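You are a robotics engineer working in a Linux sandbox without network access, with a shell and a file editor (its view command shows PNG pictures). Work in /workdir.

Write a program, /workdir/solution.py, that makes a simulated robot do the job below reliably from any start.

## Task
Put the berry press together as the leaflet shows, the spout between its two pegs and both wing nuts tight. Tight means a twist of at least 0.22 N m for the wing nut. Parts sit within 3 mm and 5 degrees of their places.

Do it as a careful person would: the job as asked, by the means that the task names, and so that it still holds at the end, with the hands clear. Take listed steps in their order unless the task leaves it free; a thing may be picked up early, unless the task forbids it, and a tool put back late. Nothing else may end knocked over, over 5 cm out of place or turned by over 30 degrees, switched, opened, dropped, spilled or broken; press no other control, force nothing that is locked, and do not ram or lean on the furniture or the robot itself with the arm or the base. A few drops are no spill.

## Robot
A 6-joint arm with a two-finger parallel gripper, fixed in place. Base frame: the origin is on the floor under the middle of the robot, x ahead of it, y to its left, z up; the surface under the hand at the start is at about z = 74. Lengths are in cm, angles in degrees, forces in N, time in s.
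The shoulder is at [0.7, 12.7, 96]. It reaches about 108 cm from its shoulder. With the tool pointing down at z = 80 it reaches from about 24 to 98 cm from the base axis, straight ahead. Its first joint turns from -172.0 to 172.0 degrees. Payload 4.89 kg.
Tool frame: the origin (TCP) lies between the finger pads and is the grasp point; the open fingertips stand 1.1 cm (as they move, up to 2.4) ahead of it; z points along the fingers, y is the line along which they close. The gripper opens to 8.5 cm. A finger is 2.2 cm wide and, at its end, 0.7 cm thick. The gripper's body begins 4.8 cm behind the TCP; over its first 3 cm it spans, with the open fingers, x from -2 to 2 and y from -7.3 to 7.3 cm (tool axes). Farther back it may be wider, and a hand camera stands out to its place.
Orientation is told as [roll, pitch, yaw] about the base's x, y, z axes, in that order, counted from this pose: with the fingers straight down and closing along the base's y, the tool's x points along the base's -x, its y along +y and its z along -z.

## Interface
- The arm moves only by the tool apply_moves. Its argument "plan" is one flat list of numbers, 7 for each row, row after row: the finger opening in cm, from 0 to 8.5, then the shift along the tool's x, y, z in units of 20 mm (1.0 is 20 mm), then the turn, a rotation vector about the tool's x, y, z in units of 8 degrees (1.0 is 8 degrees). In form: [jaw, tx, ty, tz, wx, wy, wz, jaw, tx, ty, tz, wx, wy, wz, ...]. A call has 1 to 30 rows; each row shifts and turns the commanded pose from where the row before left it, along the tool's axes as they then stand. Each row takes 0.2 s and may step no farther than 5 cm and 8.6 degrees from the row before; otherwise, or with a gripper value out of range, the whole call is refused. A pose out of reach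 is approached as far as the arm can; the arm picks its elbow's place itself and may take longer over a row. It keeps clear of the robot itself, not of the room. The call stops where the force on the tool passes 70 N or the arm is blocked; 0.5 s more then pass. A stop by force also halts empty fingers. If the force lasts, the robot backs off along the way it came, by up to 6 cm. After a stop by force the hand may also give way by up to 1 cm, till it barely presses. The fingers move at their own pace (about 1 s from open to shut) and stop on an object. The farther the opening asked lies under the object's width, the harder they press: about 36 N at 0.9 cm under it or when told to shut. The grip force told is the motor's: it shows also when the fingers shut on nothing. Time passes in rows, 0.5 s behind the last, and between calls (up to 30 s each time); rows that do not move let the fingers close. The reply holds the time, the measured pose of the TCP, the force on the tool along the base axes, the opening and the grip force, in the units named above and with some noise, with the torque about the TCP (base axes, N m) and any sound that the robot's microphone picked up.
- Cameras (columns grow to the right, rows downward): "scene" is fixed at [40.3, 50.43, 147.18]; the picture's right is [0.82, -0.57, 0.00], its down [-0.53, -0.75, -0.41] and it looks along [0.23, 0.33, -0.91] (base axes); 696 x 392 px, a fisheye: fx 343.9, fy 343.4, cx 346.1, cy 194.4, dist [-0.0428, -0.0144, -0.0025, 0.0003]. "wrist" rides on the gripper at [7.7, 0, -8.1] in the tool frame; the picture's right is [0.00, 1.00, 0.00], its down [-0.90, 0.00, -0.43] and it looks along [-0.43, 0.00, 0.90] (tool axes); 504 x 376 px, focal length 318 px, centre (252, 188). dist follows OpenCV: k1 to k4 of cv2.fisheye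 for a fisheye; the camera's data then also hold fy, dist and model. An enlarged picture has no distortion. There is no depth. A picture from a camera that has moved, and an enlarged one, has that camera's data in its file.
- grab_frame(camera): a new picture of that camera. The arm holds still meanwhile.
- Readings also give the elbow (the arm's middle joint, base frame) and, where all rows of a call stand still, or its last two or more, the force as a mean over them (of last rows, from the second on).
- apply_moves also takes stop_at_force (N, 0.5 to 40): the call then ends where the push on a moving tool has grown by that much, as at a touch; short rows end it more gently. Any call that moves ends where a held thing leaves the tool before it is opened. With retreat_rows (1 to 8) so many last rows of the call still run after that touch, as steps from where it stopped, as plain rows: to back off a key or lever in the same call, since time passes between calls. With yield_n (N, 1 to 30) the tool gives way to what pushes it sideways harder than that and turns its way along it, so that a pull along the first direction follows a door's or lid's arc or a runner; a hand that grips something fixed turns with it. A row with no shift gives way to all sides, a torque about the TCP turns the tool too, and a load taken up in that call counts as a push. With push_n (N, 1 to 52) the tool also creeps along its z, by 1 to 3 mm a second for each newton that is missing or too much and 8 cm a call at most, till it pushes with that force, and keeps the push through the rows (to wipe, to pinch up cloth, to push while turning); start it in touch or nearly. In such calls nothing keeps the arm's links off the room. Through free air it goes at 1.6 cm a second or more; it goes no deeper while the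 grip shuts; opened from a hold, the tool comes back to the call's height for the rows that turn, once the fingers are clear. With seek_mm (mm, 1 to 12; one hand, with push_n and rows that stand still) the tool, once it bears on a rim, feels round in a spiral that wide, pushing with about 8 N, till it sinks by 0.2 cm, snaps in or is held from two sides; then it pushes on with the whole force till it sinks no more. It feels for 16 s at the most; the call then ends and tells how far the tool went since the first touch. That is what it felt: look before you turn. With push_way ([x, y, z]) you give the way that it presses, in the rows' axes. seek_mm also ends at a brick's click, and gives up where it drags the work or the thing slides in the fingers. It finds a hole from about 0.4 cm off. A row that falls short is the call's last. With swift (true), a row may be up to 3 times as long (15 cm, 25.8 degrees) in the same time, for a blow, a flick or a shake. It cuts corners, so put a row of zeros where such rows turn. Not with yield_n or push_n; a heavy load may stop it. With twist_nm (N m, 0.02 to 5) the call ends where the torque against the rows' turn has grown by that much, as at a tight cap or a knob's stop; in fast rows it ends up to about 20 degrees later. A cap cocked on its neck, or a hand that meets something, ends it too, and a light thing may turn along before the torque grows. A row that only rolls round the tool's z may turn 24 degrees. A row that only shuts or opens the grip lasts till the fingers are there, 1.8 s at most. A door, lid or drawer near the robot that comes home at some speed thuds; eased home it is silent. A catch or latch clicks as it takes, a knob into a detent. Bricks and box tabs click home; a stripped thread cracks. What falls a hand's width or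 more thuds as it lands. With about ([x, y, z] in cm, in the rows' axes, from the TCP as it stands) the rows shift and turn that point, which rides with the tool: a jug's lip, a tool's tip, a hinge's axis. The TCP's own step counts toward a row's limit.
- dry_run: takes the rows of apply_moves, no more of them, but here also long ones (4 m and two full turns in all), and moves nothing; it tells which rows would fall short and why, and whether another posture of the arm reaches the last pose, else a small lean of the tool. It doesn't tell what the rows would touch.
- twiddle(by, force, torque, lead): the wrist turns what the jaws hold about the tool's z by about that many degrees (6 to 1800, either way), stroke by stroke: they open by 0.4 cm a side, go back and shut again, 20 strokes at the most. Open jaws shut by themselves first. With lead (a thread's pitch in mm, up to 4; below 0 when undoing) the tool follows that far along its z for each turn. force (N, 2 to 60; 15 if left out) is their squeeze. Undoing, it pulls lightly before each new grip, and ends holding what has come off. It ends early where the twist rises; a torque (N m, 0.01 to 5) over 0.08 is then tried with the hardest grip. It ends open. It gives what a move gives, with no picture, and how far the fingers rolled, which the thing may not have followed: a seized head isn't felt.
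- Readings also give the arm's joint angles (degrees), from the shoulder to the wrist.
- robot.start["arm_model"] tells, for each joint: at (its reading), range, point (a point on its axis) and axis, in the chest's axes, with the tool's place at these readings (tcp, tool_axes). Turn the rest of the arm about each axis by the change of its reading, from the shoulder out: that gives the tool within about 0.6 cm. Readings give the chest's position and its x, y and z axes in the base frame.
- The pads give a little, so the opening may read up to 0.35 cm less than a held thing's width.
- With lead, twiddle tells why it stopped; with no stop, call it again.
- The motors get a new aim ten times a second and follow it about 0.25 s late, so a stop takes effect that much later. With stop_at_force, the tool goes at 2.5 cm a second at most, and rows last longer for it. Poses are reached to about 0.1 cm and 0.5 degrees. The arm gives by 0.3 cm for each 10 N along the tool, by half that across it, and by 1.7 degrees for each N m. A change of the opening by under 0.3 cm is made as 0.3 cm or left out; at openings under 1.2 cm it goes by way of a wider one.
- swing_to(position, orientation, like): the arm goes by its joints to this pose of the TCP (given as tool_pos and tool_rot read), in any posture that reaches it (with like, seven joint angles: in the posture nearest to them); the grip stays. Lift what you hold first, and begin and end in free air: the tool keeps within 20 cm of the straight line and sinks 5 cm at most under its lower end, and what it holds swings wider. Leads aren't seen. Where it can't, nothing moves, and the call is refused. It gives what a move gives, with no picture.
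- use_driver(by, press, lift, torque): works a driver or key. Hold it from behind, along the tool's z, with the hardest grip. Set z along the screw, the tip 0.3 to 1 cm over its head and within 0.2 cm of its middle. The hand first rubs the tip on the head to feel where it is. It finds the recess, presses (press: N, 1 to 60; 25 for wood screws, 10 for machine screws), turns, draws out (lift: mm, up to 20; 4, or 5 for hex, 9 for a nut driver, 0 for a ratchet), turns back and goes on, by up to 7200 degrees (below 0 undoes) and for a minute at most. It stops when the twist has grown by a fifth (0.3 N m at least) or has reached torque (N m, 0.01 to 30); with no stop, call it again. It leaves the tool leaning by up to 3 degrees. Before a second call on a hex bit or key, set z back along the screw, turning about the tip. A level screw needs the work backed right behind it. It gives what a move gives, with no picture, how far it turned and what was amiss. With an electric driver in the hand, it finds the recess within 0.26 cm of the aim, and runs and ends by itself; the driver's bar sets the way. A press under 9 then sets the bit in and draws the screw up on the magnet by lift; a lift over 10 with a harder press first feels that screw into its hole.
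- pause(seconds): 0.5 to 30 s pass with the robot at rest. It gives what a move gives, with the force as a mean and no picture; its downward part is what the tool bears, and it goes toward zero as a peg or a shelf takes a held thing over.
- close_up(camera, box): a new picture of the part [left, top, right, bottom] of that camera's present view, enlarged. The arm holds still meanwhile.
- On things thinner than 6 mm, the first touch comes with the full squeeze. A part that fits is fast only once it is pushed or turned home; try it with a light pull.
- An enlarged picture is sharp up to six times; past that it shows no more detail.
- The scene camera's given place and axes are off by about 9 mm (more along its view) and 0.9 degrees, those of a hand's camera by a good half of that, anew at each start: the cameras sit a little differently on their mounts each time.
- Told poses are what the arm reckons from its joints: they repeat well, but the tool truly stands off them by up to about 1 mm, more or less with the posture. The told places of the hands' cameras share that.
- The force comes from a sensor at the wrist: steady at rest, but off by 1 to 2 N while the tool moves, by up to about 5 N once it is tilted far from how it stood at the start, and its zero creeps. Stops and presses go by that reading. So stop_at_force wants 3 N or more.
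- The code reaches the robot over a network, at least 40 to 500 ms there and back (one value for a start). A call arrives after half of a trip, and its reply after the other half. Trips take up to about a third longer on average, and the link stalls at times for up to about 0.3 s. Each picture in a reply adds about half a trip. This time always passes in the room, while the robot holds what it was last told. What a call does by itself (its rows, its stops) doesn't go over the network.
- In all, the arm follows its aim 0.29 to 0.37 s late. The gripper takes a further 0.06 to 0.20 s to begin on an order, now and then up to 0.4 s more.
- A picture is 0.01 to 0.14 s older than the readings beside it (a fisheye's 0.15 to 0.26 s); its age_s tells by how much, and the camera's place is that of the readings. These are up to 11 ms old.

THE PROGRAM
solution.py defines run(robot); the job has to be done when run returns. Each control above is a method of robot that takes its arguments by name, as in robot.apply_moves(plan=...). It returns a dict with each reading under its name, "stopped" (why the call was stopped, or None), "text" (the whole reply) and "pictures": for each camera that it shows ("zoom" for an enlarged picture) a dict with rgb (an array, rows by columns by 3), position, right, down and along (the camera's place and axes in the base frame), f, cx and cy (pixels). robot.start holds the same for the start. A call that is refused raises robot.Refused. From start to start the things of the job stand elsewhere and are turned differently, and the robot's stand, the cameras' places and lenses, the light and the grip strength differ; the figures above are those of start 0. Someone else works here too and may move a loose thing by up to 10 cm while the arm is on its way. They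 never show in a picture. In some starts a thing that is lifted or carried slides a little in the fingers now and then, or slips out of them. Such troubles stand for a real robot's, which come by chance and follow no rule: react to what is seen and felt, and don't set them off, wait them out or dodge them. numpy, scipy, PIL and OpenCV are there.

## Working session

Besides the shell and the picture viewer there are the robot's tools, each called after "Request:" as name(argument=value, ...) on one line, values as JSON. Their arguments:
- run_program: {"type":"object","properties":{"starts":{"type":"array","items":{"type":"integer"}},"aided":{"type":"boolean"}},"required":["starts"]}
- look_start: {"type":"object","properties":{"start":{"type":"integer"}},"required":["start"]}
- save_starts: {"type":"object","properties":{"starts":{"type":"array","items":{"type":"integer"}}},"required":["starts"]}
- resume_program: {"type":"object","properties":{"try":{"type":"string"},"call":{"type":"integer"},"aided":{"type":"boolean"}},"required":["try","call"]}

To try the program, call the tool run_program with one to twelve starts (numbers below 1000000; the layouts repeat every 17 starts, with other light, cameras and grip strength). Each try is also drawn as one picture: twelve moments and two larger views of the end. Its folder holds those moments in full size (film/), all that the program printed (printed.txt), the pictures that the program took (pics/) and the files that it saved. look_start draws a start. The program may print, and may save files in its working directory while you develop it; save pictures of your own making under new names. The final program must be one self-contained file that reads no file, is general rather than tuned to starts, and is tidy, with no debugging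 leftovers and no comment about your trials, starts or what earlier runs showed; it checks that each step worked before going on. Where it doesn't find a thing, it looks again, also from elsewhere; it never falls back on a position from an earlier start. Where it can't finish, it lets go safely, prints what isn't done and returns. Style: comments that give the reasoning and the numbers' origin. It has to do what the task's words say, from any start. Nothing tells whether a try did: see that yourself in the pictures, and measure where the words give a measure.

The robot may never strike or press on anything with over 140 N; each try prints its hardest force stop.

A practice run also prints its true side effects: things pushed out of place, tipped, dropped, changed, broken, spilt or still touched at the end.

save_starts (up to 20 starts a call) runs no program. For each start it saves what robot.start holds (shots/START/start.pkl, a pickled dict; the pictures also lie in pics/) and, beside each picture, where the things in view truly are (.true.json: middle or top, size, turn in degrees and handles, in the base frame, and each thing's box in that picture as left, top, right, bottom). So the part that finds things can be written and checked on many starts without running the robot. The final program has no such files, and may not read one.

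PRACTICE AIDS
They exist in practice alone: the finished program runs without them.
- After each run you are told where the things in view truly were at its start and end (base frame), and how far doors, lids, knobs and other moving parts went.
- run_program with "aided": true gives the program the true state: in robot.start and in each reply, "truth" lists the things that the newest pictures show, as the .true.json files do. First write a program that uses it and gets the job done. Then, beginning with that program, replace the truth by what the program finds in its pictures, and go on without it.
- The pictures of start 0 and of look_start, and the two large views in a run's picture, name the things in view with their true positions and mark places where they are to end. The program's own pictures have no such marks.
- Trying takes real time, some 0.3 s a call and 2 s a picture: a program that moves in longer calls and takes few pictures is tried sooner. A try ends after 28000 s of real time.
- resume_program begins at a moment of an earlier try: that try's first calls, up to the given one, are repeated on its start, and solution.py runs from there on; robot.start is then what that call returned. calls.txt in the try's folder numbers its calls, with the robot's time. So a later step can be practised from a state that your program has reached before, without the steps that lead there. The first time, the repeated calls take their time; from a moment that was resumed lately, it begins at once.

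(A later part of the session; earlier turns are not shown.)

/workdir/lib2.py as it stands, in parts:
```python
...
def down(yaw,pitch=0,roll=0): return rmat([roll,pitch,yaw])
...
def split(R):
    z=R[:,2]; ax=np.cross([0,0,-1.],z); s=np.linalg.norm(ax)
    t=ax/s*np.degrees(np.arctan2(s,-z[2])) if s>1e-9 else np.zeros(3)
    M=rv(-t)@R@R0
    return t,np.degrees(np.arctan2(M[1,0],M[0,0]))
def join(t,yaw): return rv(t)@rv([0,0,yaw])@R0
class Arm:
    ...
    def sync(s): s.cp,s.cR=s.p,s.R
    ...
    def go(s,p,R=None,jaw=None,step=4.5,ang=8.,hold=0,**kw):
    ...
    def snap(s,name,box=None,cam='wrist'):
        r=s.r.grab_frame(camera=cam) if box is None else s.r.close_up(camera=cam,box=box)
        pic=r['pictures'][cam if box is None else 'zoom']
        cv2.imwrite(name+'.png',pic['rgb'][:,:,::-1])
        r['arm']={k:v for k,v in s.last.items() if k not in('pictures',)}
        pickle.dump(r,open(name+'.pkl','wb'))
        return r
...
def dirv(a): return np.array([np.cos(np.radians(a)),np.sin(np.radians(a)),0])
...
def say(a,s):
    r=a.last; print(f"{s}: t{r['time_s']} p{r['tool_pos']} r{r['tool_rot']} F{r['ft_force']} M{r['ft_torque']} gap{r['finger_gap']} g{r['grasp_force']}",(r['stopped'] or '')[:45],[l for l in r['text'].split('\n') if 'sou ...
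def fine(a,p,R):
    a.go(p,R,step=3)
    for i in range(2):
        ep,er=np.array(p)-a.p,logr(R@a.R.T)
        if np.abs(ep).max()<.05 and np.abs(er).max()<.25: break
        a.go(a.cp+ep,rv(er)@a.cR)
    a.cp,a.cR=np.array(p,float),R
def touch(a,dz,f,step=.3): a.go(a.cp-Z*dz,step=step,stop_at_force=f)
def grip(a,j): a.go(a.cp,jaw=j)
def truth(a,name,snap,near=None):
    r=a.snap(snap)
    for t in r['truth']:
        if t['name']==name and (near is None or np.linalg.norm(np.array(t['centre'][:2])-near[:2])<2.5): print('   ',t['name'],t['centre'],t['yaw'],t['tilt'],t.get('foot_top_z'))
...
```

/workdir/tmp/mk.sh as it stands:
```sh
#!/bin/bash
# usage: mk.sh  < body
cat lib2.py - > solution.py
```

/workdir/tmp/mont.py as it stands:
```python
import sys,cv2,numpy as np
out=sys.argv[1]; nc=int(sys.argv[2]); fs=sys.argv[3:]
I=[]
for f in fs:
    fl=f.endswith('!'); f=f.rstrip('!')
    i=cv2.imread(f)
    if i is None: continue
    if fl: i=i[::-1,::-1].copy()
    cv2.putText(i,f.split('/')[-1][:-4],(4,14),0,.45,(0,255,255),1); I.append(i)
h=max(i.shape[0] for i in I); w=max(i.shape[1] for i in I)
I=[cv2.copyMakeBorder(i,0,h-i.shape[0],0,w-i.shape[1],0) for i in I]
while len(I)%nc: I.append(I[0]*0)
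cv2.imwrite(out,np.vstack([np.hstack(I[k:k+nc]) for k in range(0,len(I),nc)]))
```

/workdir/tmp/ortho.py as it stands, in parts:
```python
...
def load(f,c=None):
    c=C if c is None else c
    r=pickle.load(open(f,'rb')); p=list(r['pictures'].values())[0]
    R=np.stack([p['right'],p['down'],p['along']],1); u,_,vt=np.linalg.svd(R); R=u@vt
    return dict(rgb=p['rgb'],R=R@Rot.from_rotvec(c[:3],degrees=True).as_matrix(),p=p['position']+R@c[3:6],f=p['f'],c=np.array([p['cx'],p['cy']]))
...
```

Request:
resume_program(try="031_start0", call=322, aided=true)

```text
start 0: the program ran to its end; ended at 805 s after 87 calls; force stops 0; side effects: bp nut0 is still touched; picture: runs/034_start0/film.png
truly, at the start (base frame, cm): juice pan middle [73.4, 20.1, 75.4], turned -43.0 degrees; press stave middle [22.8, 50.7, 80.3], turned 36.0 degrees; press stave middle [25.8, 46.7, 80.3], turned 36.0 degrees; press stave middle [28.8, 42.7, 80.3], turned 36.0 degrees; press stave middle [31.8, 38.6, 80.3], turned 36.0 degrees; press stave middle [28.3, 54.7, 80.3], turned 36.0 degrees; press stave middle [31.3, 50.7, 80.3], turned 36.0 degrees; press stave middle [34.2, 46.7, 80.3], turned 36.0 degrees; press stave middle [37.2, 42.7, 80.3], turned 36.0 degrees; basket hoop middle [52.4, 67.5, 75.1], turned -126.0 degrees; press ram middle [42.1, 84.0, 80.0], turned 45.0 degrees; press beam middle [92.5, 17.3, 75.1], turned 43.0 degrees; wing nut middle [64.5, -2.7, 75.2], turned 135.0 degrees; wing nut middle [90.7, 5.1, 75.2], turned 18.0 degrees; berry press base middle [58.7, 39.6, 84.8], turned -45.0 degrees; stave holder middle [30.0, 46.7, 75.4], turned -54.0 degrees
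truly, at the end (base frame, cm): juice pan middle [57.4, 38.3, 78.0], turned -45.0 degrees; press stave middle [58.7, 34.0, 82.5], turned 0.0 degrees; press stave middle [64.4, 39.6, 82.5], turned -91.0 degrees; press stave middle [53.0, 39.6, 82.5], turned 90.0 degrees; press stave middle [58.7, 45.4, 82.5], turned 180.0 degrees; press stave middle [62.7, 43.7, 82.5], turned -46.0 degrees; press stave middle [62.7, 35.6, 82.5], turned 45.0 degrees; basket hoop middle [58.7, 39.8, 87.2], turned -45.0 degrees; press ram middle [58.7, 39.6, 84.8], turned 24.0 degrees; press beam middle [58.7, 39.6, 92.0], turned -45.0 degrees; wing nut middle [66.0, 32.2, 93.9], turned 166.0 degrees; berry press base middle [58.7, 39.6, 84.8], turned -45.0 degrees; leaflet middle [84.8, 52.8, 87.3], turned -40.0 degrees; stave holder middle [30.0, 46.7, 75.4], turned -54.0 degrees
urn 14: t757.8 p[66.04, 32.23, 95.88] r[-0.3, -0.3, -150.0] F[-1.3, -3.3, -0.2] M[0.11, 0.13, 0.06] gap2.16 g35.7  
  shut: t764.4 p[66.1, 32.28, 95.97] r[0.0, 0.3, 30.2] F[1.2, -2.0, 0.0] M[0.03, 0.02, 0.03] gap2.16 g35.3  
     press beam [58.7, 39.6, 91.9] -45.0 2     wing nut [66.0, 32.2, 94.0] 28.0 0     berry press base [58.7, 39.6, 84.8] -45.0 0
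turn 15: t772.2 p[66.02, 32.22, 95.91] r[-0.2, -0.4, -150.1] F[-0.9, -3.0, -0.2] M[0.03, 0.08, 0.06] gap2.16 g36.2  
  shut: t778.7 p[66.07, 32.24, 96.04] r[0.0, 0.2, 30.0] F[0.8, -1.5, -0.2] M[0.05, 0.01, 0.01] gap2.16 g35.5  
     press beam [58.7, 39.6, 92.0] -45.0 2     wing nut [66.0, 32.2, 93.9] -152.0 0     berry press base [58.7, 39.6, 84.8] -45.0 0
     press beam [58.7, 39.6, 92.0] -45.0 2     wing nut [66.0, 32.2, 93.9] -152.0 0     berry press base [58.7, 39.6, 84.8] -45.0 0
step: t781.2 p[66.07, 32.24, 96.04] r[0.0, 0.2, 27.1] F[-0.1, -0.8, -0.1] M[0.07, -0.01, 0.04] gap2.16 g36.1  
step: t783.0 p[66.07, 32.24, 96.04] r[0.0, 0.2, 24.3] F[0.1, -0.6, -0.4] M[0.09, 0.02, 0.04] gap2.16 g35.6  
step: t784.7 p[66.07, 32.24, 96.04] r[0.0, 0.2, 21.3] F[0.6, -0.7, -0.9] M[0.08, 0.09, 0.05] gap2.16 g35.5  
step: t786.6 p[66.07, 32.24, 96.03] r[0.0, 0.2, 18.1] F[0.2, -0.4, -0.4] M[0.04, 0.04, 0.04] gap2.16 g35.7  
step: t788.3 p[66.07, 32.24, 96.03] r[0.0, 0.2, 15.2] F[1.0, -1.3, -0.1] M[0.17, 0.16, 0.05] gap2.16 g35.8  
step: t790.1 p[66.07, 32.23, 96.03] r[0.0, 0.2, 12.1] F[0.0, -0.9, -0.2] M[0.09, -0.01, 0.04] gap2.16 g35.8  
step: t791.8 p[66.08, 32.23, 96.03] r[0.0, 0.2, 9.1] F[0.5, -0.4, 0.1] M[0.01, 0.07, 0.03] gap2.16 g35.7  
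step: t793.6 p[66.08, 32.23, 96.03] r[0.0, 0.2, 6.1] F[0.7, -0.3, -0.3] M[0.02, 0.1, 0.03] gap2.16 g35.5  
step: t795.3 p[66.08, 32.23, 96.03] r[0.0, 0.2, 3.0] F[0.9, -0.8, -0.4] M[0.09, 0.12, 0.05] gap2.16 g35.8  
step: t797.1 p[66.08, 32.23, 96.03] r[0.0, 0.2, 0.3] F[0.6, -0.7, -0.6] M[0.08, 0.08, 0.04] gap2.16 g35.0  
step: t798.8 p[66.08, 32.23, 96.03] r[0.0, 0.2, -2.7] F[0.6, -0.7, -0.6] M[0.08, 0.1, 0.03] gap2.16 g35.8  
step: t800.6 p[66.08, 32.23, 96.02] r[0.0, 0.2, -5.7] F[0.4, -0.5, -0.1] M[0.04, 0.05, 0.04] gap2.16 g35.7  
step: t802.3 p[66.08, 32.23, 96.02] r[0.0, 0.2, -8.8] F[0.4, -0.3, -0.3] M[0.03, 0.04, 0.02] gap2.16 g35.8  
step: t804.1 p[66.08, 32.23, 96.02] r[0.0, 0.2, -11.8] F[0.7, -0.4, 0.0] M[0.04, 0.09, 0.03] gap2.16 g35.9  
     press beam [58.7, 39.6, 92.0] -45.0 2     wing nut [66.0, 32.2, 93.9] 166.0 0     berry press base [58.7, 39.6, 84.8] -45.0 0
```

```bash
cd /workdir && tmp/mk.sh <<'E'
def run(robot):
    a=Arm(robot); a.jaw=0
    def roll(deg,dz=0,jaw=0,n=None,hold=0,**kw):
        n=n or int(np.ceil(abs(deg)/22))
        a.last=robot.apply_moves(plan=[jaw,0,0,dz/2/n,0,0,deg/8/n]*n+[jaw,0,0,0,0,0,0]*hold,**kw)
    def nut(t=0):
        r=robot.grab_frame(camera='wrist')
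        for t_ in r['truth']:
            if t_['name'] in('wing nut','press beam','berry press base') and t_['centre'][2]>80: print('    ',t_['name'],t_['centre'],t_['yaw'],t_['tilt'],end='')
        print()
    def jaw(j): a.last=robot.apply_moves(plan=[j,0,0,0,0,0,0])
    nut(); grip(a,4); a.sync(); a.go(a.cp+Z*7)
    N=np.array([90.7,5.1,0]); R=down(18)
    a.go([80,10,103],R,jaw=3.6); a.go(N+Z*82); fine(a,N+Z*76.8,R); a.snap('n_open'); grip(a,0); say(a,'nut'); a.snap('n_shut')
    a.go(N+Z*82); a.go([80,10,102]); truth(a,'wing nut','n0')
    p=B-10.4*dirv(Bw); R=down(80)
    a.go(p+Z*102,R); fine(a,p+Z*99.4,R); say(a,'over'); truth(a,'wing nut','n1')
    touch(a,4,5); say(a,'down'); truth(a,'wing nut','n2'); print(a.last['joint angles'])
    for i in range(11):
        roll(180,.075,n=10,twist_nm=.15); say(a,'turn %d'%i)
        if a.last['stopped']: break
        jaw(6); roll(-180,a.p[2]-max(96.0,96.8-.08*i),jaw=6); jaw(0)
    nut()
    for i in range(4):
        roll(180,.075,n=30,twist_nm=.10); say(a,'slow %d'%i); nut()
        if a.last['stopped']: break
        jaw(6); roll(-180,a.p[2]-96,jaw=6); jaw(0)
    for i in range(14):
        roll(4,hold=3); say(a,'step')
        if abs(a.last['ft_torque'][2])>.45: break
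    nut()
E
```

```text
(no output)
```

Request:
resume_program(try="034_start0", call=369, aided=true)

```text
start 0: the program ran to its end; ended at 883 s after 82 calls; force stops 0; side effects: bp nut1 is still touched; picture: runs/035_start0/film.png
truly, at the start (base frame, cm): juice pan middle [73.4, 20.1, 75.4], turned -43.0 degrees; press stave middle [22.8, 50.7, 80.3], turned 36.0 degrees; press stave middle [25.8, 46.7, 80.3], turned 36.0 degrees; press stave middle [28.8, 42.7, 80.3], turned 36.0 degrees; press stave middle [31.8, 38.6, 80.3], turned 36.0 degrees; press stave middle [28.3, 54.7, 80.3], turned 36.0 degrees; press stave middle [31.3, 50.7, 80.3], turned 36.0 degrees; press stave middle [34.2, 46.7, 80.3], turned 36.0 degrees; press stave middle [37.2, 42.7, 80.3], turned 36.0 degrees; basket hoop middle [52.4, 67.5, 75.1], turned -126.0 degrees; press ram middle [42.1, 84.0, 80.0], turned 45.0 degrees; press beam middle [92.5, 17.3, 75.1], turned 43.0 degrees; wing nut middle [64.5, -2.7, 75.2], turned 135.0 degrees; wing nut middle [90.7, 5.1, 75.2], turned 18.0 degrees; berry press base middle [58.7, 39.6, 84.8], turned -45.0 degrees; stave holder middle [30.0, 46.7, 75.4], turned -54.0 degrees
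truly, at the end (base frame, cm): juice pan middle [57.4, 38.3, 78.0], turned -45.0 degrees; press stave middle [64.4, 39.6, 82.5], turned -91.0 degrees; press stave middle [54.7, 43.7, 82.5], turned -135.0 degrees; press stave middle [58.7, 45.4, 82.5], turned 180.0 degrees; press stave middle [62.7, 43.7, 82.5], turned -46.0 degrees; press stave middle [62.7, 35.6, 82.5], turned 45.0 degrees; basket hoop middle [58.7, 39.8, 87.1], turned -45.0 degrees; press ram middle [58.7, 39.6, 84.8], turned 24.0 degrees; press beam middle [58.6, 39.6, 91.9], turned -45.0 degrees; wing nut middle [66.0, 32.2, 94.2], turned -152.0 degrees; wing nut middle [51.3, 47.0, 94.2], turned 63.0 degrees; berry press base middle [58.7, 39.6, 84.8], turned -45.0 degrees; stave holder middle [30.0, 46.7, 75.4], turned -54.0 degrees; leaflet middle [84.8, 52.8, 87.3], turned -40.0 degrees
, 0.1] M[0.04, 0.0, 0.06] gap2.16 g36.2  
turn 9: t831.7 p[51.35, 46.99, 96.06] r[0.2, 0.1, -100.0] F[-2.2, 1.2, -0.2] M[0.06, 0.11, 0.06] gap2.16 g35.9  
turn 10: t841.8 p[51.36, 46.97, 96.0] r[-0.2, 0.1, -100.2] F[-1.7, 1.8, 0.6] M[0.02, 0.11, 0.04] gap2.16 g35.8  
     press beam [58.6, 39.6, 91.9] -45.0 0     wing nut [66.0, 32.2, 94.2] -152.0 0     wing nut [51.3, 47.0, 94.3] -100.0 0     berry press base [58.7, 39.6, 84.8] -45.0 0
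slow 0: t858.8 p[51.34, 46.98, 95.88] r[-0.2, 0.3, -99.2] F[0.4, 0.1, -0.1] M[0.16, 0.04, -0.09] gap2.16 g35.7 stopped in row 30: the torque grew by the amo 
     press beam [58.6, 39.6, 91.9] -45.0 0     wing nut [66.0, 32.2, 94.2] -152.0 0     wing nut [51.3, 47.0, 94.2] 81.0 0     berry press base [58.7, 39.6, 84.8] -45.0 0
step: t860.9 p[51.34, 46.97, 95.88] r[-0.2, 0.3, -102.5] F[0.3, -1.0, 0.2] M[0.1, -0.19, 0.04] gap2.16 g35.8  
step: t862.7 p[51.34, 46.97, 95.88] r[-0.2, 0.3, -106.5] F[0.2, -0.4, -0.4] M[0.0, -0.17, 0.06] gap2.16 g36.4  
step: t864.5 p[51.35, 46.97, 95.88] r[-0.2, 0.3, -110.4] F[0.7, -0.7, 0.4] M[0.09, 0.3, 0.14] gap2.16 g35.5  
step: t866.2 p[51.35, 46.97, 95.87] r[-0.2, 0.3, -114.3] F[0.6, -0.9, 0.2] M[0.08, 0.11, 0.21] gap2.16 g35.8  
step: t868.0 p[51.35, 46.98, 95.87] r[-0.2, 0.4, -118.4] F[1.9, 0.4, -0.3] M[0.06, 0.22, 0.1] gap2.16 g35.4  
step: t869.8 p[51.36, 46.98, 95.87] r[-0.2, 0.4, -122.7] F[0.2, -0.4, 0.7] M[0.0, 0.09, 0.09] gap2.11 g35.5  
step: t871.5 p[51.36, 46.98, 95.87] r[-0.2, 0.4, -126.7] F[1.8, -0.2, 0.2] M[0.11, 0.25, -0.01] gap2.09 g36.2  
step: t873.3 p[51.37, 46.98, 95.87] r[-0.2, 0.4, -130.6] F[0.5, -0.8, -0.1] M[0.07, -0.11, -0.05] gap2.04 g35.8  
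step: t875.1 p[51.36, 46.97, 95.87] r[-0.2, 0.3, -134.4] F[0.6, -0.5, -0.4] M[-0.04, 0.08, 0.23] gap2.0 g36.1  
step: t876.9 p[51.37, 46.97, 95.87] r[-0.2, 0.3, -138.1] F[0.5, -0.6, -0.3] M[-0.11, -0.11, 0.2] gap2.04 g36.2  
step: t878.7 p[51.37, 46.96, 95.87] r[-0.4, 0.3, -141.0] F[0.6, -0.3, -0.3] M[0.2, 0.19, 0.24] gap2.04 g36.0  
step: t879.9 p[51.37, 46.96, 95.87] r[-0.5, 0.3, -141.1] F[0.4, 4.6, -0.5] M[-0.05, 0.15, 0.25] gap2.04 g35.8  
step: t881.0 p[51.38, 46.96, 95.87] r[-0.6, 0.3, -141.2] F[-1.6, 5.5, -0.5] M[0.31, 0.22, 0.13] gap2.04 g36.1  
step: t882.2 p[51.38, 46.95, 95.87] r[-0.7, 0.4, -141.3] F[-4.6, 6.9, 0.4] M[0.01, 0.2, 0.2] gap2.04 g35.7  
     press beam [58.6, 39.6, 91.9] -45.0 0     wing nut [66.0, 32.2, 94.2] -152.0 0     wing nut [51.3, 47.0, 94.2] 63.0 0     berry press base [58.7, 39.6, 84.8] -45.0 0
```

```bash
cd /workdir && cat runs/035_start0/printed.txt | head -24; tail -2 runs/035_start0/calls.txt; tmp/mk.sh <<'E'
def run(robot):
    a=Arm(robot); a.jaw=0
    def roll(deg,dz=0,jaw=0,n=None,hold=0,**kw):
        n=n or int(np.ceil(abs(deg)/22))
        a.last=robot.apply_moves(plan=[jaw,0,0,dz/2/n,0,0,deg/8/n]*n+[jaw,0,0,0,0,0,0]*hold,**kw)
    def nut(t=0):
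        r=robot.grab_frame(camera='wrist')
        for t_ in r['truth']:
            if t_['name'] in('wing nut','press beam','berry press base') and t_['centre'][2]>80: print('    ',t_['name'][-4:],t_['centre'],t_['yaw'],t_['tilt'],end='')
        print()
    def jaw(j): a.last=robot.apply_moves(plan=[j,0,0,0,0,0,0])
    jaw(6); a.jaw=6; a.sync(); p=B-10.4*dirv(Bw); fine(a,p+Z*96,down(63)); jaw(0)
    for i in range(30):
        roll(5,hold=1); t=a.last['text']
        M=[]
        for k in range(4): a.last=robot.pause(seconds=.5); M.append(a.last['ft_torque'][2])
        print(a.last['tool_rot'][2],M,a.last['ft_force'],a.last['finger_gap'],[l for l in t.split('\n') if 'sound' in l or 'crack' in l or 'heard' in l])
        if i%2: nut()
        if np.mean(M)>1.5: break
    nut()
E
```

```text
     press beam [58.6, 39.6, 91.9] -45.0 0     wing nut [66.0, 32.2, 94.2] -152.0 0     berry press base [58.7, 39.6, 84.8] -45.0 0
nut: t725.5 p[90.77, 5.12, 76.81] r[0.1, -0.1, 17.8] F[0.1, -0.8, 0.3] M[0.08, 0.02, 0.03] gap2.16 g36.4  
    wing nut [66.0, 32.2, 94.2] -152.0 0 [93.0, 95.4]
    wing nut [79.9, 10.1, 100.3] 18.0 0 [99.1, 101.5]
over: t735.1 p[51.38, 46.91, 99.37] r[0.1, -0.2, 79.8] F[-0.3, -0.3, 0.0] M[0.04, -0.03, 0.01] gap2.16 g35.7  
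    wing nut [66.0, 32.2, 94.2] -152.0 0 [93.0, 95.4]
    wing nut [51.4, 46.8, 97.8] 81.0 0 [96.6, 99.0]
down: t738.6 p[51.35, 47.0, 96.69] r[0.1, -0.2, 79.8] F[0.5, -0.2, 0.2] M[0.08, 0.1, 0.03] gap2.16 g35.9 stopped in row 11: the force on the tool chan 
    wing nut [66.0, 32.2, 94.2] -152.0 0 [93.0, 95.4]
    wing nut [51.3, 47.0, 95.1] 81.0 0 [93.9, 96.3]
[34.1, 24.0, 0.0, 86.9, 110.9, 89.8, -45.7]
turn 0: t741.9 p[51.35, 46.9, 96.63] r[0.0, 0.1, -99.8] F[0.0, -0.7, 0.4] M[0.04, 0.1, 0.06] gap2.16 g35.8  
turn 1: t752.4 p[51.36, 47.01, 96.68] r[0.0, 0.2, -100.0] F[-2.5, 1.7, 0.3] M[-0.01, -0.01, 0.05] gap2.16 g35.7  
turn 2: t762.5 p[51.36, 46.98, 96.68] r[-0.1, 0.2, -100.1] F[-2.4, 1.2, -0.3] M[0.0, -0.01, 0.05] gap2.16 g35.5  
turn 3: t772.2 p[51.38, 46.98, 96.5] r[-0.1, 0.2, -100.0] F[-2.0, 1.6, 0.1] M[0.04, 0.01, 0.06] gap2.16 g36.4  
turn 4: t781.7 p[51.37, 46.98, 96.45] r[-0.2, 0.2, -100.2] F[-2.3, 1.7, -0.2] M[0.03, -0.01, 0.05] gap2.16 g36.0  
turn 5: t791.2 p[51.36, 47.0, 96.51] r[-0.1, 0.2, -100.2] F[-1.6, 1.8, 0.3] M[0.0, 0.08, 0.04] gap2.16 g34.8  
turn 6: t801.5 p[51.36, 47.0, 96.34] r[-0.1, 0.4, -100.0] F[-0.4, 4.1, 2.2] M[0.03, 0.02, 0.04] gap2.16 g35.6  
turn 7: t812.0 p[51.38, 46.98, 96.21] r[-0.2, 0.2, -100.1] F[-1.1, 1.6, 0.5] M[0.09, 0.12, 0.05] gap2.16 g35.7  
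turn 8: t821.9 p[51.33, 46.97, 96.1] r[0.0, 0.1, -100.0] F[-2.1, 1.6, 0.1] M[0.04, 0.0, 0.06] gap2.16 g36.2  
turn 9: t831.7 p[51.35, 46.99, 96.06] r[0.2, 0.1, -100.0] F[-2.2, 1.2, -0.2] M[0.06, 0.11, 0.06] gap2.16 g35.9  
turn 10: t841.8 p[51.36, 46.97, 96.0] r[-0.2, 0.1, -100.2] F[-1.7, 1.8, 0.6] M[0.02, 0.11, 0.04] gap2.16 g35.8  
     press beam [58.6, 39.6, 91.9] -45.0 0     wing nut [66.0, 32.2, 94.2] -152.0 0     wing nut [51.3, 47.0, 94.3] -100.0 0     berry press base [58.7, 39.6, 84.8] -45.0 0
slow 0: t858.8 p[51.34, 46.98, 95.88] r[-0.2, 0.3, -99.2] F[0.4, 0.1, -0.1] M[0.16, 0.04, -0.09] gap2.16 g35.7 stopped in row 30: the torque grew by the amo 
450 882.2 s apply_moves
451 882.4 s grab_frame
```

Request:
resume_program(try="035_start0", call=451, aided=true)

```text
start 0: the program ran to its end; ended at 1096 s after 171 calls; force stops 0; side effects: bp nut1 is still touched; picture: runs/036_start0/film.png
truly, at the start (base frame, cm): juice pan middle [73.4, 20.1, 75.4], turned -43.0 degrees; press stave middle [22.8, 50.7, 80.3], turned 36.0 degrees; press stave middle [25.8, 46.7, 80.3], turned 36.0 degrees; press stave middle [28.8, 42.7, 80.3], turned 36.0 degrees; press stave middle [31.8, 38.6, 80.3], turned 36.0 degrees; press stave middle [28.3, 54.7, 80.3], turned 36.0 degrees; press stave middle [31.3, 50.7, 80.3], turned 36.0 degrees; press stave middle [34.2, 46.7, 80.3], turned 36.0 degrees; press stave middle [37.2, 42.7, 80.3], turned 36.0 degrees; basket hoop middle [52.4, 67.5, 75.1], turned -126.0 degrees; press ram middle [42.1, 84.0, 80.0], turned 45.0 degrees; press beam middle [92.5, 17.3, 75.1], turned 43.0 degrees; wing nut middle [64.5, -2.7, 75.2], turned 135.0 degrees; wing nut middle [90.7, 5.1, 75.2], turned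 18.0 degrees; berry press base middle [58.7, 39.6, 84.8], turned -45.0 degrees; stave holder middle [30.0, 46.7, 75.4], turned -54.0 degrees
truly, at the end (base frame, cm): juice pan middle [57.4, 38.3, 78.0], turned -45.0 degrees; press stave middle [54.7, 35.6, 82.5], turned -46.0 degrees; press stave middle [64.4, 39.6, 82.5], turned -91.0 degrees; press stave middle [54.6, 43.8, 82.5], turned -135.0 degrees; press stave middle [58.7, 45.4, 82.5], turned 180.0 degrees; press stave middle [62.7, 43.7, 82.5], turned -47.0 degrees; press stave middle [62.7, 35.6, 82.5], turned 44.0 degrees; basket hoop middle [58.7, 39.8, 87.1], turned -46.0 degrees; press ram middle [58.7, 39.6, 84.8], turned 24.0 degrees; press beam middle [58.6, 39.6, 91.9], turned -46.0 degrees; wing nut middle [66.0, 32.2, 94.2], turned -151.0 degrees; wing nut middle [51.4, 47.0, 94.2], turned -42.0 degrees; berry press base middle [58.7, 39.6, 84.8], turned -45.0 degrees; stave holder middle [30.0, 46.7, 75.4], turned -54.0 degrees; leaflet middle [84.8, 52.8, 87.3], turned -40.0 degrees
0     base [58.7, 39.6, 84.8] -45.0 0
-1.4 [0.57, 0.57, 0.46, 0.53] [1.0, -1.4, -0.2] 2.16 []
-6.2 [0.65, 0.61, 0.56, 0.46] [1.9, 0.2, -0.4] 2.16 []
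     beam [58.6, 39.6, 91.9] -45.0 0      nut [66.0, 32.2, 94.2] -151.0 0      nut [51.3, 47.0, 94.2] 32.0 0     base [58.7, 39.6, 84.8] -45.0 0
-11.0 [0.79, 0.66, 0.64, 0.53] [-1.2, -1.8, -0.1] 2.16 []
-15.9 [0.87, 0.74, 0.67, 0.63] [0.0, -1.6, -0.3] 2.16 []
     beam [58.6, 39.6, 91.9] -45.0 0      nut [66.0, 32.2, 94.2] -151.0 0      nut [51.3, 47.0, 94.2] 22.0 0     base [58.7, 39.6, 84.8] -45.0 0
-21.1 [0.97, 0.83, 0.75, 0.61] [1.8, 0.0, -0.1] 2.2 []
-25.8 [1.05, 0.89, 0.83, 0.68] [-1.9, -2.2, -0.4] 2.2 []
     beam [58.6, 39.6, 91.9] -45.0 0      nut [66.0, 32.2, 94.2] -151.0 0      nut [51.3, 47.0, 94.2] 13.0 0     base [58.7, 39.6, 84.8] -45.0 0
-30.6 [1.14, 0.99, 0.92, 0.8] [-1.4, -1.5, 1.3] 2.2 []
-35.6 [1.3, 1.06, 0.97, 0.86] [1.4, -0.5, -0.2] 2.2 []
     beam [58.6, 39.6, 91.9] -45.0 0      nut [66.0, 32.2, 94.2] -151.0 0      nut [51.3, 47.0, 94.2] 3.0 0     base [58.7, 39.6, 84.8] -45.0 0
-40.3 [1.28, 1.11, 0.97, 0.9] [-1.7, -1.8, 1.0] 2.24 []
-45.4 [1.42, 1.29, 1.12, 1.02] [0.3, -1.0, -0.6] 2.24 []
     beam [58.6, 39.6, 91.9] -45.0 0      nut [66.0, 32.2, 94.2] -151.0 0      nut [51.3, 47.0, 94.2] -6.0 0     base [58.7, 39.6, 84.8] -45.0 0
-50.5 [1.45, 1.27, 1.09, 1.0] [2.3, -0.2, -0.1] 2.24 []
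-55.3 [1.47, 1.27, 1.1, 1.1] [-0.7, -1.3, 0.6] 2.24 []
     beam [58.6, 39.6, 91.9] -45.0 0      nut [66.0, 32.2, 94.2] -151.0 0      nut [51.3, 47.0, 94.2] -16.0 0     base [58.7, 39.6, 84.8] -45.0 0
-60.1 [1.47, 1.27, 1.16, 1.17] [0.5, -1.0, 0.2] 2.28 []
-65.2 [1.58, 1.33, 1.17, 1.14] [0.6, 0.0, -0.4] 2.37 []
     beam [58.6, 39.6, 91.9] -45.0 0      nut [66.0, 32.2, 94.2] -151.0 0      nut [51.4, 47.0, 94.2] -24.0 0     base [58.7, 39.6, 84.8] -45.0 0
-70.0 [1.54, 1.32, 1.21, 1.23] [0.3, 0.2, 0.8] 2.39 []
-75.2 [1.67, 1.46, 1.25, 1.19] [-1.2, 0.8, -0.4] 2.48 []
     beam [58.6, 39.6, 91.9] -45.0 0      nut [66.0, 32.2, 94.2] -151.0 0      nut [51.4, 47.0, 94.2] -33.0 0     base [58.7, 39.6, 84.8] -45.0 0
-80.0 [1.75, 1.37, 1.27, 1.27] [0.3, -0.1, -0.4] 2.52 []
-85.0 [1.6, 1.36, 1.29, 1.26] [-2.7, 1.9, 2.1] 2.56 []
     beam [58.6, 39.6, 91.9] -46.0 0      nut [66.0, 32.2, 94.2] -151.0 0      nut [51.4, 47.0, 94.2] -41.0 0     base [58.7, 39.6, 84.8] -45.0 0
     beam [58.6, 39.6, 91.9] -46.0 0      nut [66.0, 32.2, 94.2] -151.0 0      nut [51.4, 47.0, 94.2] -41.0 0     base [58.7, 39.6, 84.8] -45.0 0
```

```bash
cd /workdir && cat runs/036_start0/printed.txt
```

```text
58.0 [0.07, 0.03, -0.03, -0.09] [1.1, 0.0, -0.8] 2.16 []
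52.9 [-0.05, -0.07, -0.11, 0.0] [0.2, -0.9, 0.7] 2.16 []
     beam [58.6, 39.6, 91.9] -45.0 0      nut [66.0, 32.2, 94.2] -152.0 0      nut [51.3, 47.0, 94.2] 63.0 0     base [58.7, 39.6, 84.8] -45.0 0
47.8 [-0.07, -0.06, -0.2, -0.01] [0.5, -0.5, -0.3] 2.09 []
42.6 [-0.05, -0.11, -0.01, -0.06] [1.2, -0.4, 0.2] 2.04 []
     beam [58.6, 39.6, 91.9] -45.0 0      nut [66.0, 32.2, 94.2] -152.0 0      nut [51.3, 47.0, 94.2] 63.0 0     base [58.7, 39.6, 84.8] -45.0 0
38.2 [0.24, 0.09, 0.15, 0.05] [0.8, -1.3, -0.3] 2.04 []
33.3 [0.22, 0.12, 0.24, 0.3] [1.2, -0.1, -0.3] 2.04 []
     beam [58.6, 39.6, 91.9] -45.0 0      nut [66.0, 32.2, 94.2] -151.0 0      nut [51.3, 47.0, 94.2] 58.0 0     base [58.7, 39.6, 84.8] -45.0 0
28.3 [0.2, 0.26, 0.21, 0.33] [0.6, 0.0, 0.1] 2.04 []
23.3 [0.32, 0.21, 0.12, 0.2] [1.1, -0.4, -0.8] 2.11 []
     beam [58.6, 39.6, 91.9] -45.0 0      nut [66.0, 32.2, 94.2] -151.0 0      nut [51.3, 47.0, 94.2] 54.0 0     base [58.7, 39.6, 84.8] -45.0 0
18.0 [0.19, 0.23, 0.18, 0.13] [1.0, -0.8, -0.3] 2.16 []
13.4 [0.51, 0.47, 0.15, 0.24] [0.2, -0.4, 0.5] 2.16 []
     beam [58.6, 39.6, 91.9] -45.0 0      nut [66.0, 32.2, 94.2] -151.0 0      nut [51.3, 47.0, 94.2] 50.0 0     base [58.7, 39.6, 84.8] -45.0 0
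8.6 [0.31, 0.34, 0.19, 0.2] [-0.1, -1.8, 0.0] 2.16 []
3.6 [0.54, 0.41, 0.43, 0.43] [0.9, 0.0, -0.5] 2.16 []
     beam [58.6, 39.6, 91.9] -45.0 0      nut [66.0, 32.2, 94.2] -151.0 0      nut [51.3, 47.0, 94.2] 41.0 0     base [58.7, 39.6, 84.8] -45.0 0
-1.4 [0.57, 0.57, 0.46, 0.53] [1.0, -1.4, -0.2] 2.16 []
-6.2 [0.65, 0.61, 0.56, 0.46] [1.9, 0.2, -0.4] 2.16 []
     beam [58.6, 39.6, 91.9] -45.0 0      nut [66.0, 32.2, 94.2] -151.0 0      nut [51.3, 47.0, 94.2] 32.0 0     base [58.7, 39.6, 84.8] -45.0 0
-11.0 [0.79, 0.66, 0.64, 0.53] [-1.2, -1.8, -0.1] 2.16 []
-15.9 [0.87, 0.74, 0.67, 0.63] [0.0, -1.6, -0.3] 2.16 []
     beam [58.6, 39.6, 91.9] -45.0 0      nut [66.0, 32.2, 94.2] -151.0 0      nut [51.3, 47.0, 94.2] 22.0 0     base [58.7, 39.6, 84.8] -45.0 0
-21.1 [0.97, 0.83, 0.75, 0.61] [1.8, 0.0, -0.1] 2.2 []
-25.8 [1.05, 0.89, 0.83, 0.68] [-1.9, -2.2, -0.4] 2.2 []
     beam [58.6, 39.6, 91.9] -45.0 0      nut [66.0, 32.2, 94.2] -151.0 0      nut [51.3, 47.0, 94.2] 13.0 0     base [58.7, 39.6, 84.8] -45.0 0
-30.6 [1.14, 0.99, 0.92, 0.8] [-1.4, -1.5, 1.3] 2.2 []
-35.6 [1.3, 1.06, 0.97, 0.86] [1.4, -0.5, -0.2] 2.2 []
     beam [58.6, 39.6, 91.9] -45.0 0      nut [66.0, 32.2, 94.2] -151.0 0      nut [51.3, 47.0, 94.2] 3.0 0     base [58.7, 39.6, 84.8] -45.0 0
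-40.3 [1.28, 1.11, 0.97, 0.9] [-1.7, -1.8, 1.0] 2.24 []
-45.4 [1.42, 1.29, 1.12, 1.02] [0.3, -1.0, -0.6] 2.24 []
     beam [58.6, 39.6, 91.9] -45.0 0      nut [66.0, 32.2, 94.2] -151.0 0      nut [51.3, 47.0, 94.2] -6.0 0     base [58.7, 39.6, 84.8] -45.0 0
-50.5 [1.45, 1.27, 1.09, 1.0] [2.3, -0.2, -0.1] 2.24 []
-55.3 [1.47, 1.27, 1.1, 1.1] [-0.7, -1.3, 0.6] 2.24 []
     beam [58.6, 39.6, 91.9] -45.0 0      nut [66.0, 32.2, 94.2] -151.0 0      nut [51.3, 47.0, 94.2] -16.0 0     base [58.7, 39.6, 84.8] -45.0 0
-60.1 [1.47, 1.27, 1.16, 1.17] [0.5, -1.0, 0.2] 2.28 []
-65.2 [1.58, 1.33, 1.17, 1.14] [0.6, 0.0, -0.4] 2.37 []
     beam [58.6, 39.6, 91.9] -45.0 0      nut [66.0, 32.2, 94.2] -151.0 0      nut [51.4, 47.0, 94.2] -24.0 0     base [58.7, 39.6, 84.8] -45.0 0
-70.0 [1.54, 1.32, 1.21, 1.23] [0.3, 0.2, 0.8] 2.39 []
-75.2 [1.67, 1.46, 1.25, 1.19] [-1.2, 0.8, -0.4] 2.48 []
     beam [58.6, 39.6, 91.9] -45.0 0      nut [66.0, 32.2, 94.2] -151.0 0      nut [51.4, 47.0, 94.2] -33.0 0     base [58.7, 39.6, 84.8] -45.0 0
-80.0 [1.75, 1.37, 1.27, 1.27] [0.3, -0.1, -0.4] 2.52 []
-85.0 [1.6, 1.36, 1.29, 1.26] [-2.7, 1.9, 2.1] 2.56 []
     beam [58.6, 39.6, 91.9] -46.0 0      nut [66.0, 32.2, 94.2] -151.0 0      nut [51.4, 47.0, 94.2] -41.0 0     base [58.7, 39.6, 84.8] -45.0 0
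     beam [58.6, 39.6, 91.9] -46.0 0      nut [66.0, 32.2, 94.2] -151.0 0      nut [51.4, 47.0, 94.2] -41.0 0     base [58.7, 39.6, 84.8] -45.0 0
```

```bash
cd /workdir
python3 - <<'E'
import pickle,json,glob,numpy as np
s=pickle.load(open('shots/0/start.pkl','rb'))
print(s.keys()); print(s['arm_model'])
for k in range(17):
    s=pickle.load(open(f'shots/{k}/start.pkl','rb'))
    T={}
    for f in glob.glob(f'shots/{k}/pics/*.true.json'):
        d=json.load(open(f)); d=d if isinstance(d,list) else d.get('things',d)
        for t in d: T[(t['name'],tuple(t['centre']))]=t
    print(k,s['tool_pos'],' '.join(f"{t['name'].split()[-1]}({t['centre'][0]:.0f},{t['centre'][1]:.0f},{t['yaw']:.0f})" for t in T.values() if t['name']!='press stave'))
E
python3 tmp/mont.py tmp/m.png 6 $(for k in $(seq 0 16); do ls shots/$k/pics/*wrist.png; done)
```

```text
dict_keys(['stopped', 'text', 'time_s', 'tool_pos', 'tool_rot', 'ft_force', 'ft_torque', 'finger_gap', 'grasp_force', 'joint angles', 'elbow', 'chest position', 'chest axes', 'pictures', 'arm_model'])
{'at': [22.59, -5.45, 0.0, 102.3, 96.88, 89.99, 22.58], 'range': [[-170.0, 170.0], [-95.0, 112.0], [0.0, 0.0], [2.0, 164.0], [-66.0, 273.0], [-170.0, 170.0], [-175.0, 175.0]], 'point': [[6.0, 0.0, 0.0], [0.7, 12.74, 0.0], [0.7, 12.74, 0.0], [2.0, -0.91, 42.31], [37.94, 14.04, 37.63], [33.06, 25.77, 37.63], [42.3, 29.61, 27.64]], 'axis': [[0.0, 0.0, 1.0], [-0.3841, 0.9233, 0.0], [0.0, 0.0, 0.0], [-0.3841, 0.9233, 0.0], [0.3841, -0.9233, 0.0], [-0.9233, -0.3841, -0.0006], [0.0005, 0.0004, -1.0]], 'slides': [False, False, False, False, False, False, False], 'tcp': [42.3, 29.62, 13.44], 'tool_axes': [[-1.0, -0.0002, -0.0005], [-0.0002, 1.0, 0.0004], [0.0005, 0.0004, -1.0]]}
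0 [42.3, 29.62, 109.45] pan(73,20,-43) hoop(52,68,-126) ram(42,84,45) beam(92,17,43) nut(64,-3,135) nut(91,5,18) base(59,40,-45) holder(30,47,-54)
1 [54.81, 11.76, 108.35] pan(56,-51,-91) hoop(83,-2,-20) ram(84,16,17) beam(61,-64,2) nut(52,-76,32) holder(54,1,-121)
2 [58.86, -6.64, 105.02] pan(77,17,-49) hoop(62,60,-135) ram(44,70,171) beam(84,4,46) nut(91,0,153) nut(101,6,-133)
3 [37.68, 36.35, 100.58] pan(90,34,-20) hoop(52,76,159) ram(36,88,48) beam(73,12,84) nut(96,2,45) nut(102,13,167) holder(40,57,-71) base(62,43,-45)
4 [18.99, -52.28, 108.7] pan(53,-61,-92) hoop(88,-13,96) ram(47,7,-147) beam(50,-77,-7) nut(33,-71,19) nut(49,-87,154)
5 [21.02, 48.62, 101.72] pan(68,20,-45) hoop(35,76,131) ram(16,65,-15) beam(79,14,45) nut(77,2,-32) nut(89,31,81) holder(30,52,-42) base(52,40,-45)
6 [47.49, 40.35, 99.21] pan(76,8,-45) hoop(64,55,134) ram(47,67,-179) beam(91,4,46) nut(79,-9,-122) nut(100,-1,-133) holder(34,39,-56) base(62,29,-45)
7 [54.74, -0.81, 106.2] pan(73,18,-41) hoop(47,61,97) ram(37,78,151) beam(82,10,46) nut(74,-8,-164) nut(99,13,37)
8 [54.03, 14.93, 107.46] pan(83,24,-46) hoop(58,68,-101) ram(28,70,-103) beam(95,15,42) nut(76,-11,96) nut(103,14,-78) base(66,40,-45)
9 [31.12, -44.01, 100.79] pan(84,-58,176) hoop(96,-3,-160) ram(80,18,-123) beam(54,-64,-109) nut(64,-65,-141) nut(74,-76,177)
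10 [49.33, 32.85, 101.09] pan(87,7,-38) hoop(54,50,53) ram(27,52,-100) beam(59,-1,-56) nut(98,-11,169) holder(39,35,-50) base(66,26,-45)
11 [47.92, -11.23, 104.02] pan(87,19,135) hoop(62,63,65) ram(48,75,-149) beam(93,6,47) nut(84,-14,-61) nut(95,-6,-44)
12 [56.27, 12.43, 104.48] pan(79,-38,-93) hoop(81,14,21) ram(82,33,-5) beam(68,-51,-2) holder(57,15,-120) base(64,-14,-90)
13 [21.74, 46.25, 108.6] pan(85,12,-49) hoop(66,60,116) ram(30,62,-32) beam(100,6,39) nut(94,-16,150) nut(108,4,-77) holder(41,38,-10)
14 [54.16, 14.33, 109.26] pan(96,28,-43) hoop(62,63,153) ram(46,77,-116) beam(98,11,47) nut(108,5,-55) base(69,36,-45)
15 [52.41, 25.37, 104.38] pan(70,18,-45) hoop(49,60,-45) ram(28,69,-76) beam(76,6,45) nut(79,-1,54) base(52,32,-45) leaflet(84,45,-42) holder(24,40,-35)
16 [54.37, -8.93, 102.38] pan(74,9,-47) hoop(51,54,-61) ram(40,69,-62) beam(91,7,44) nut(80,-19,108) nut(96,-2,102)
```

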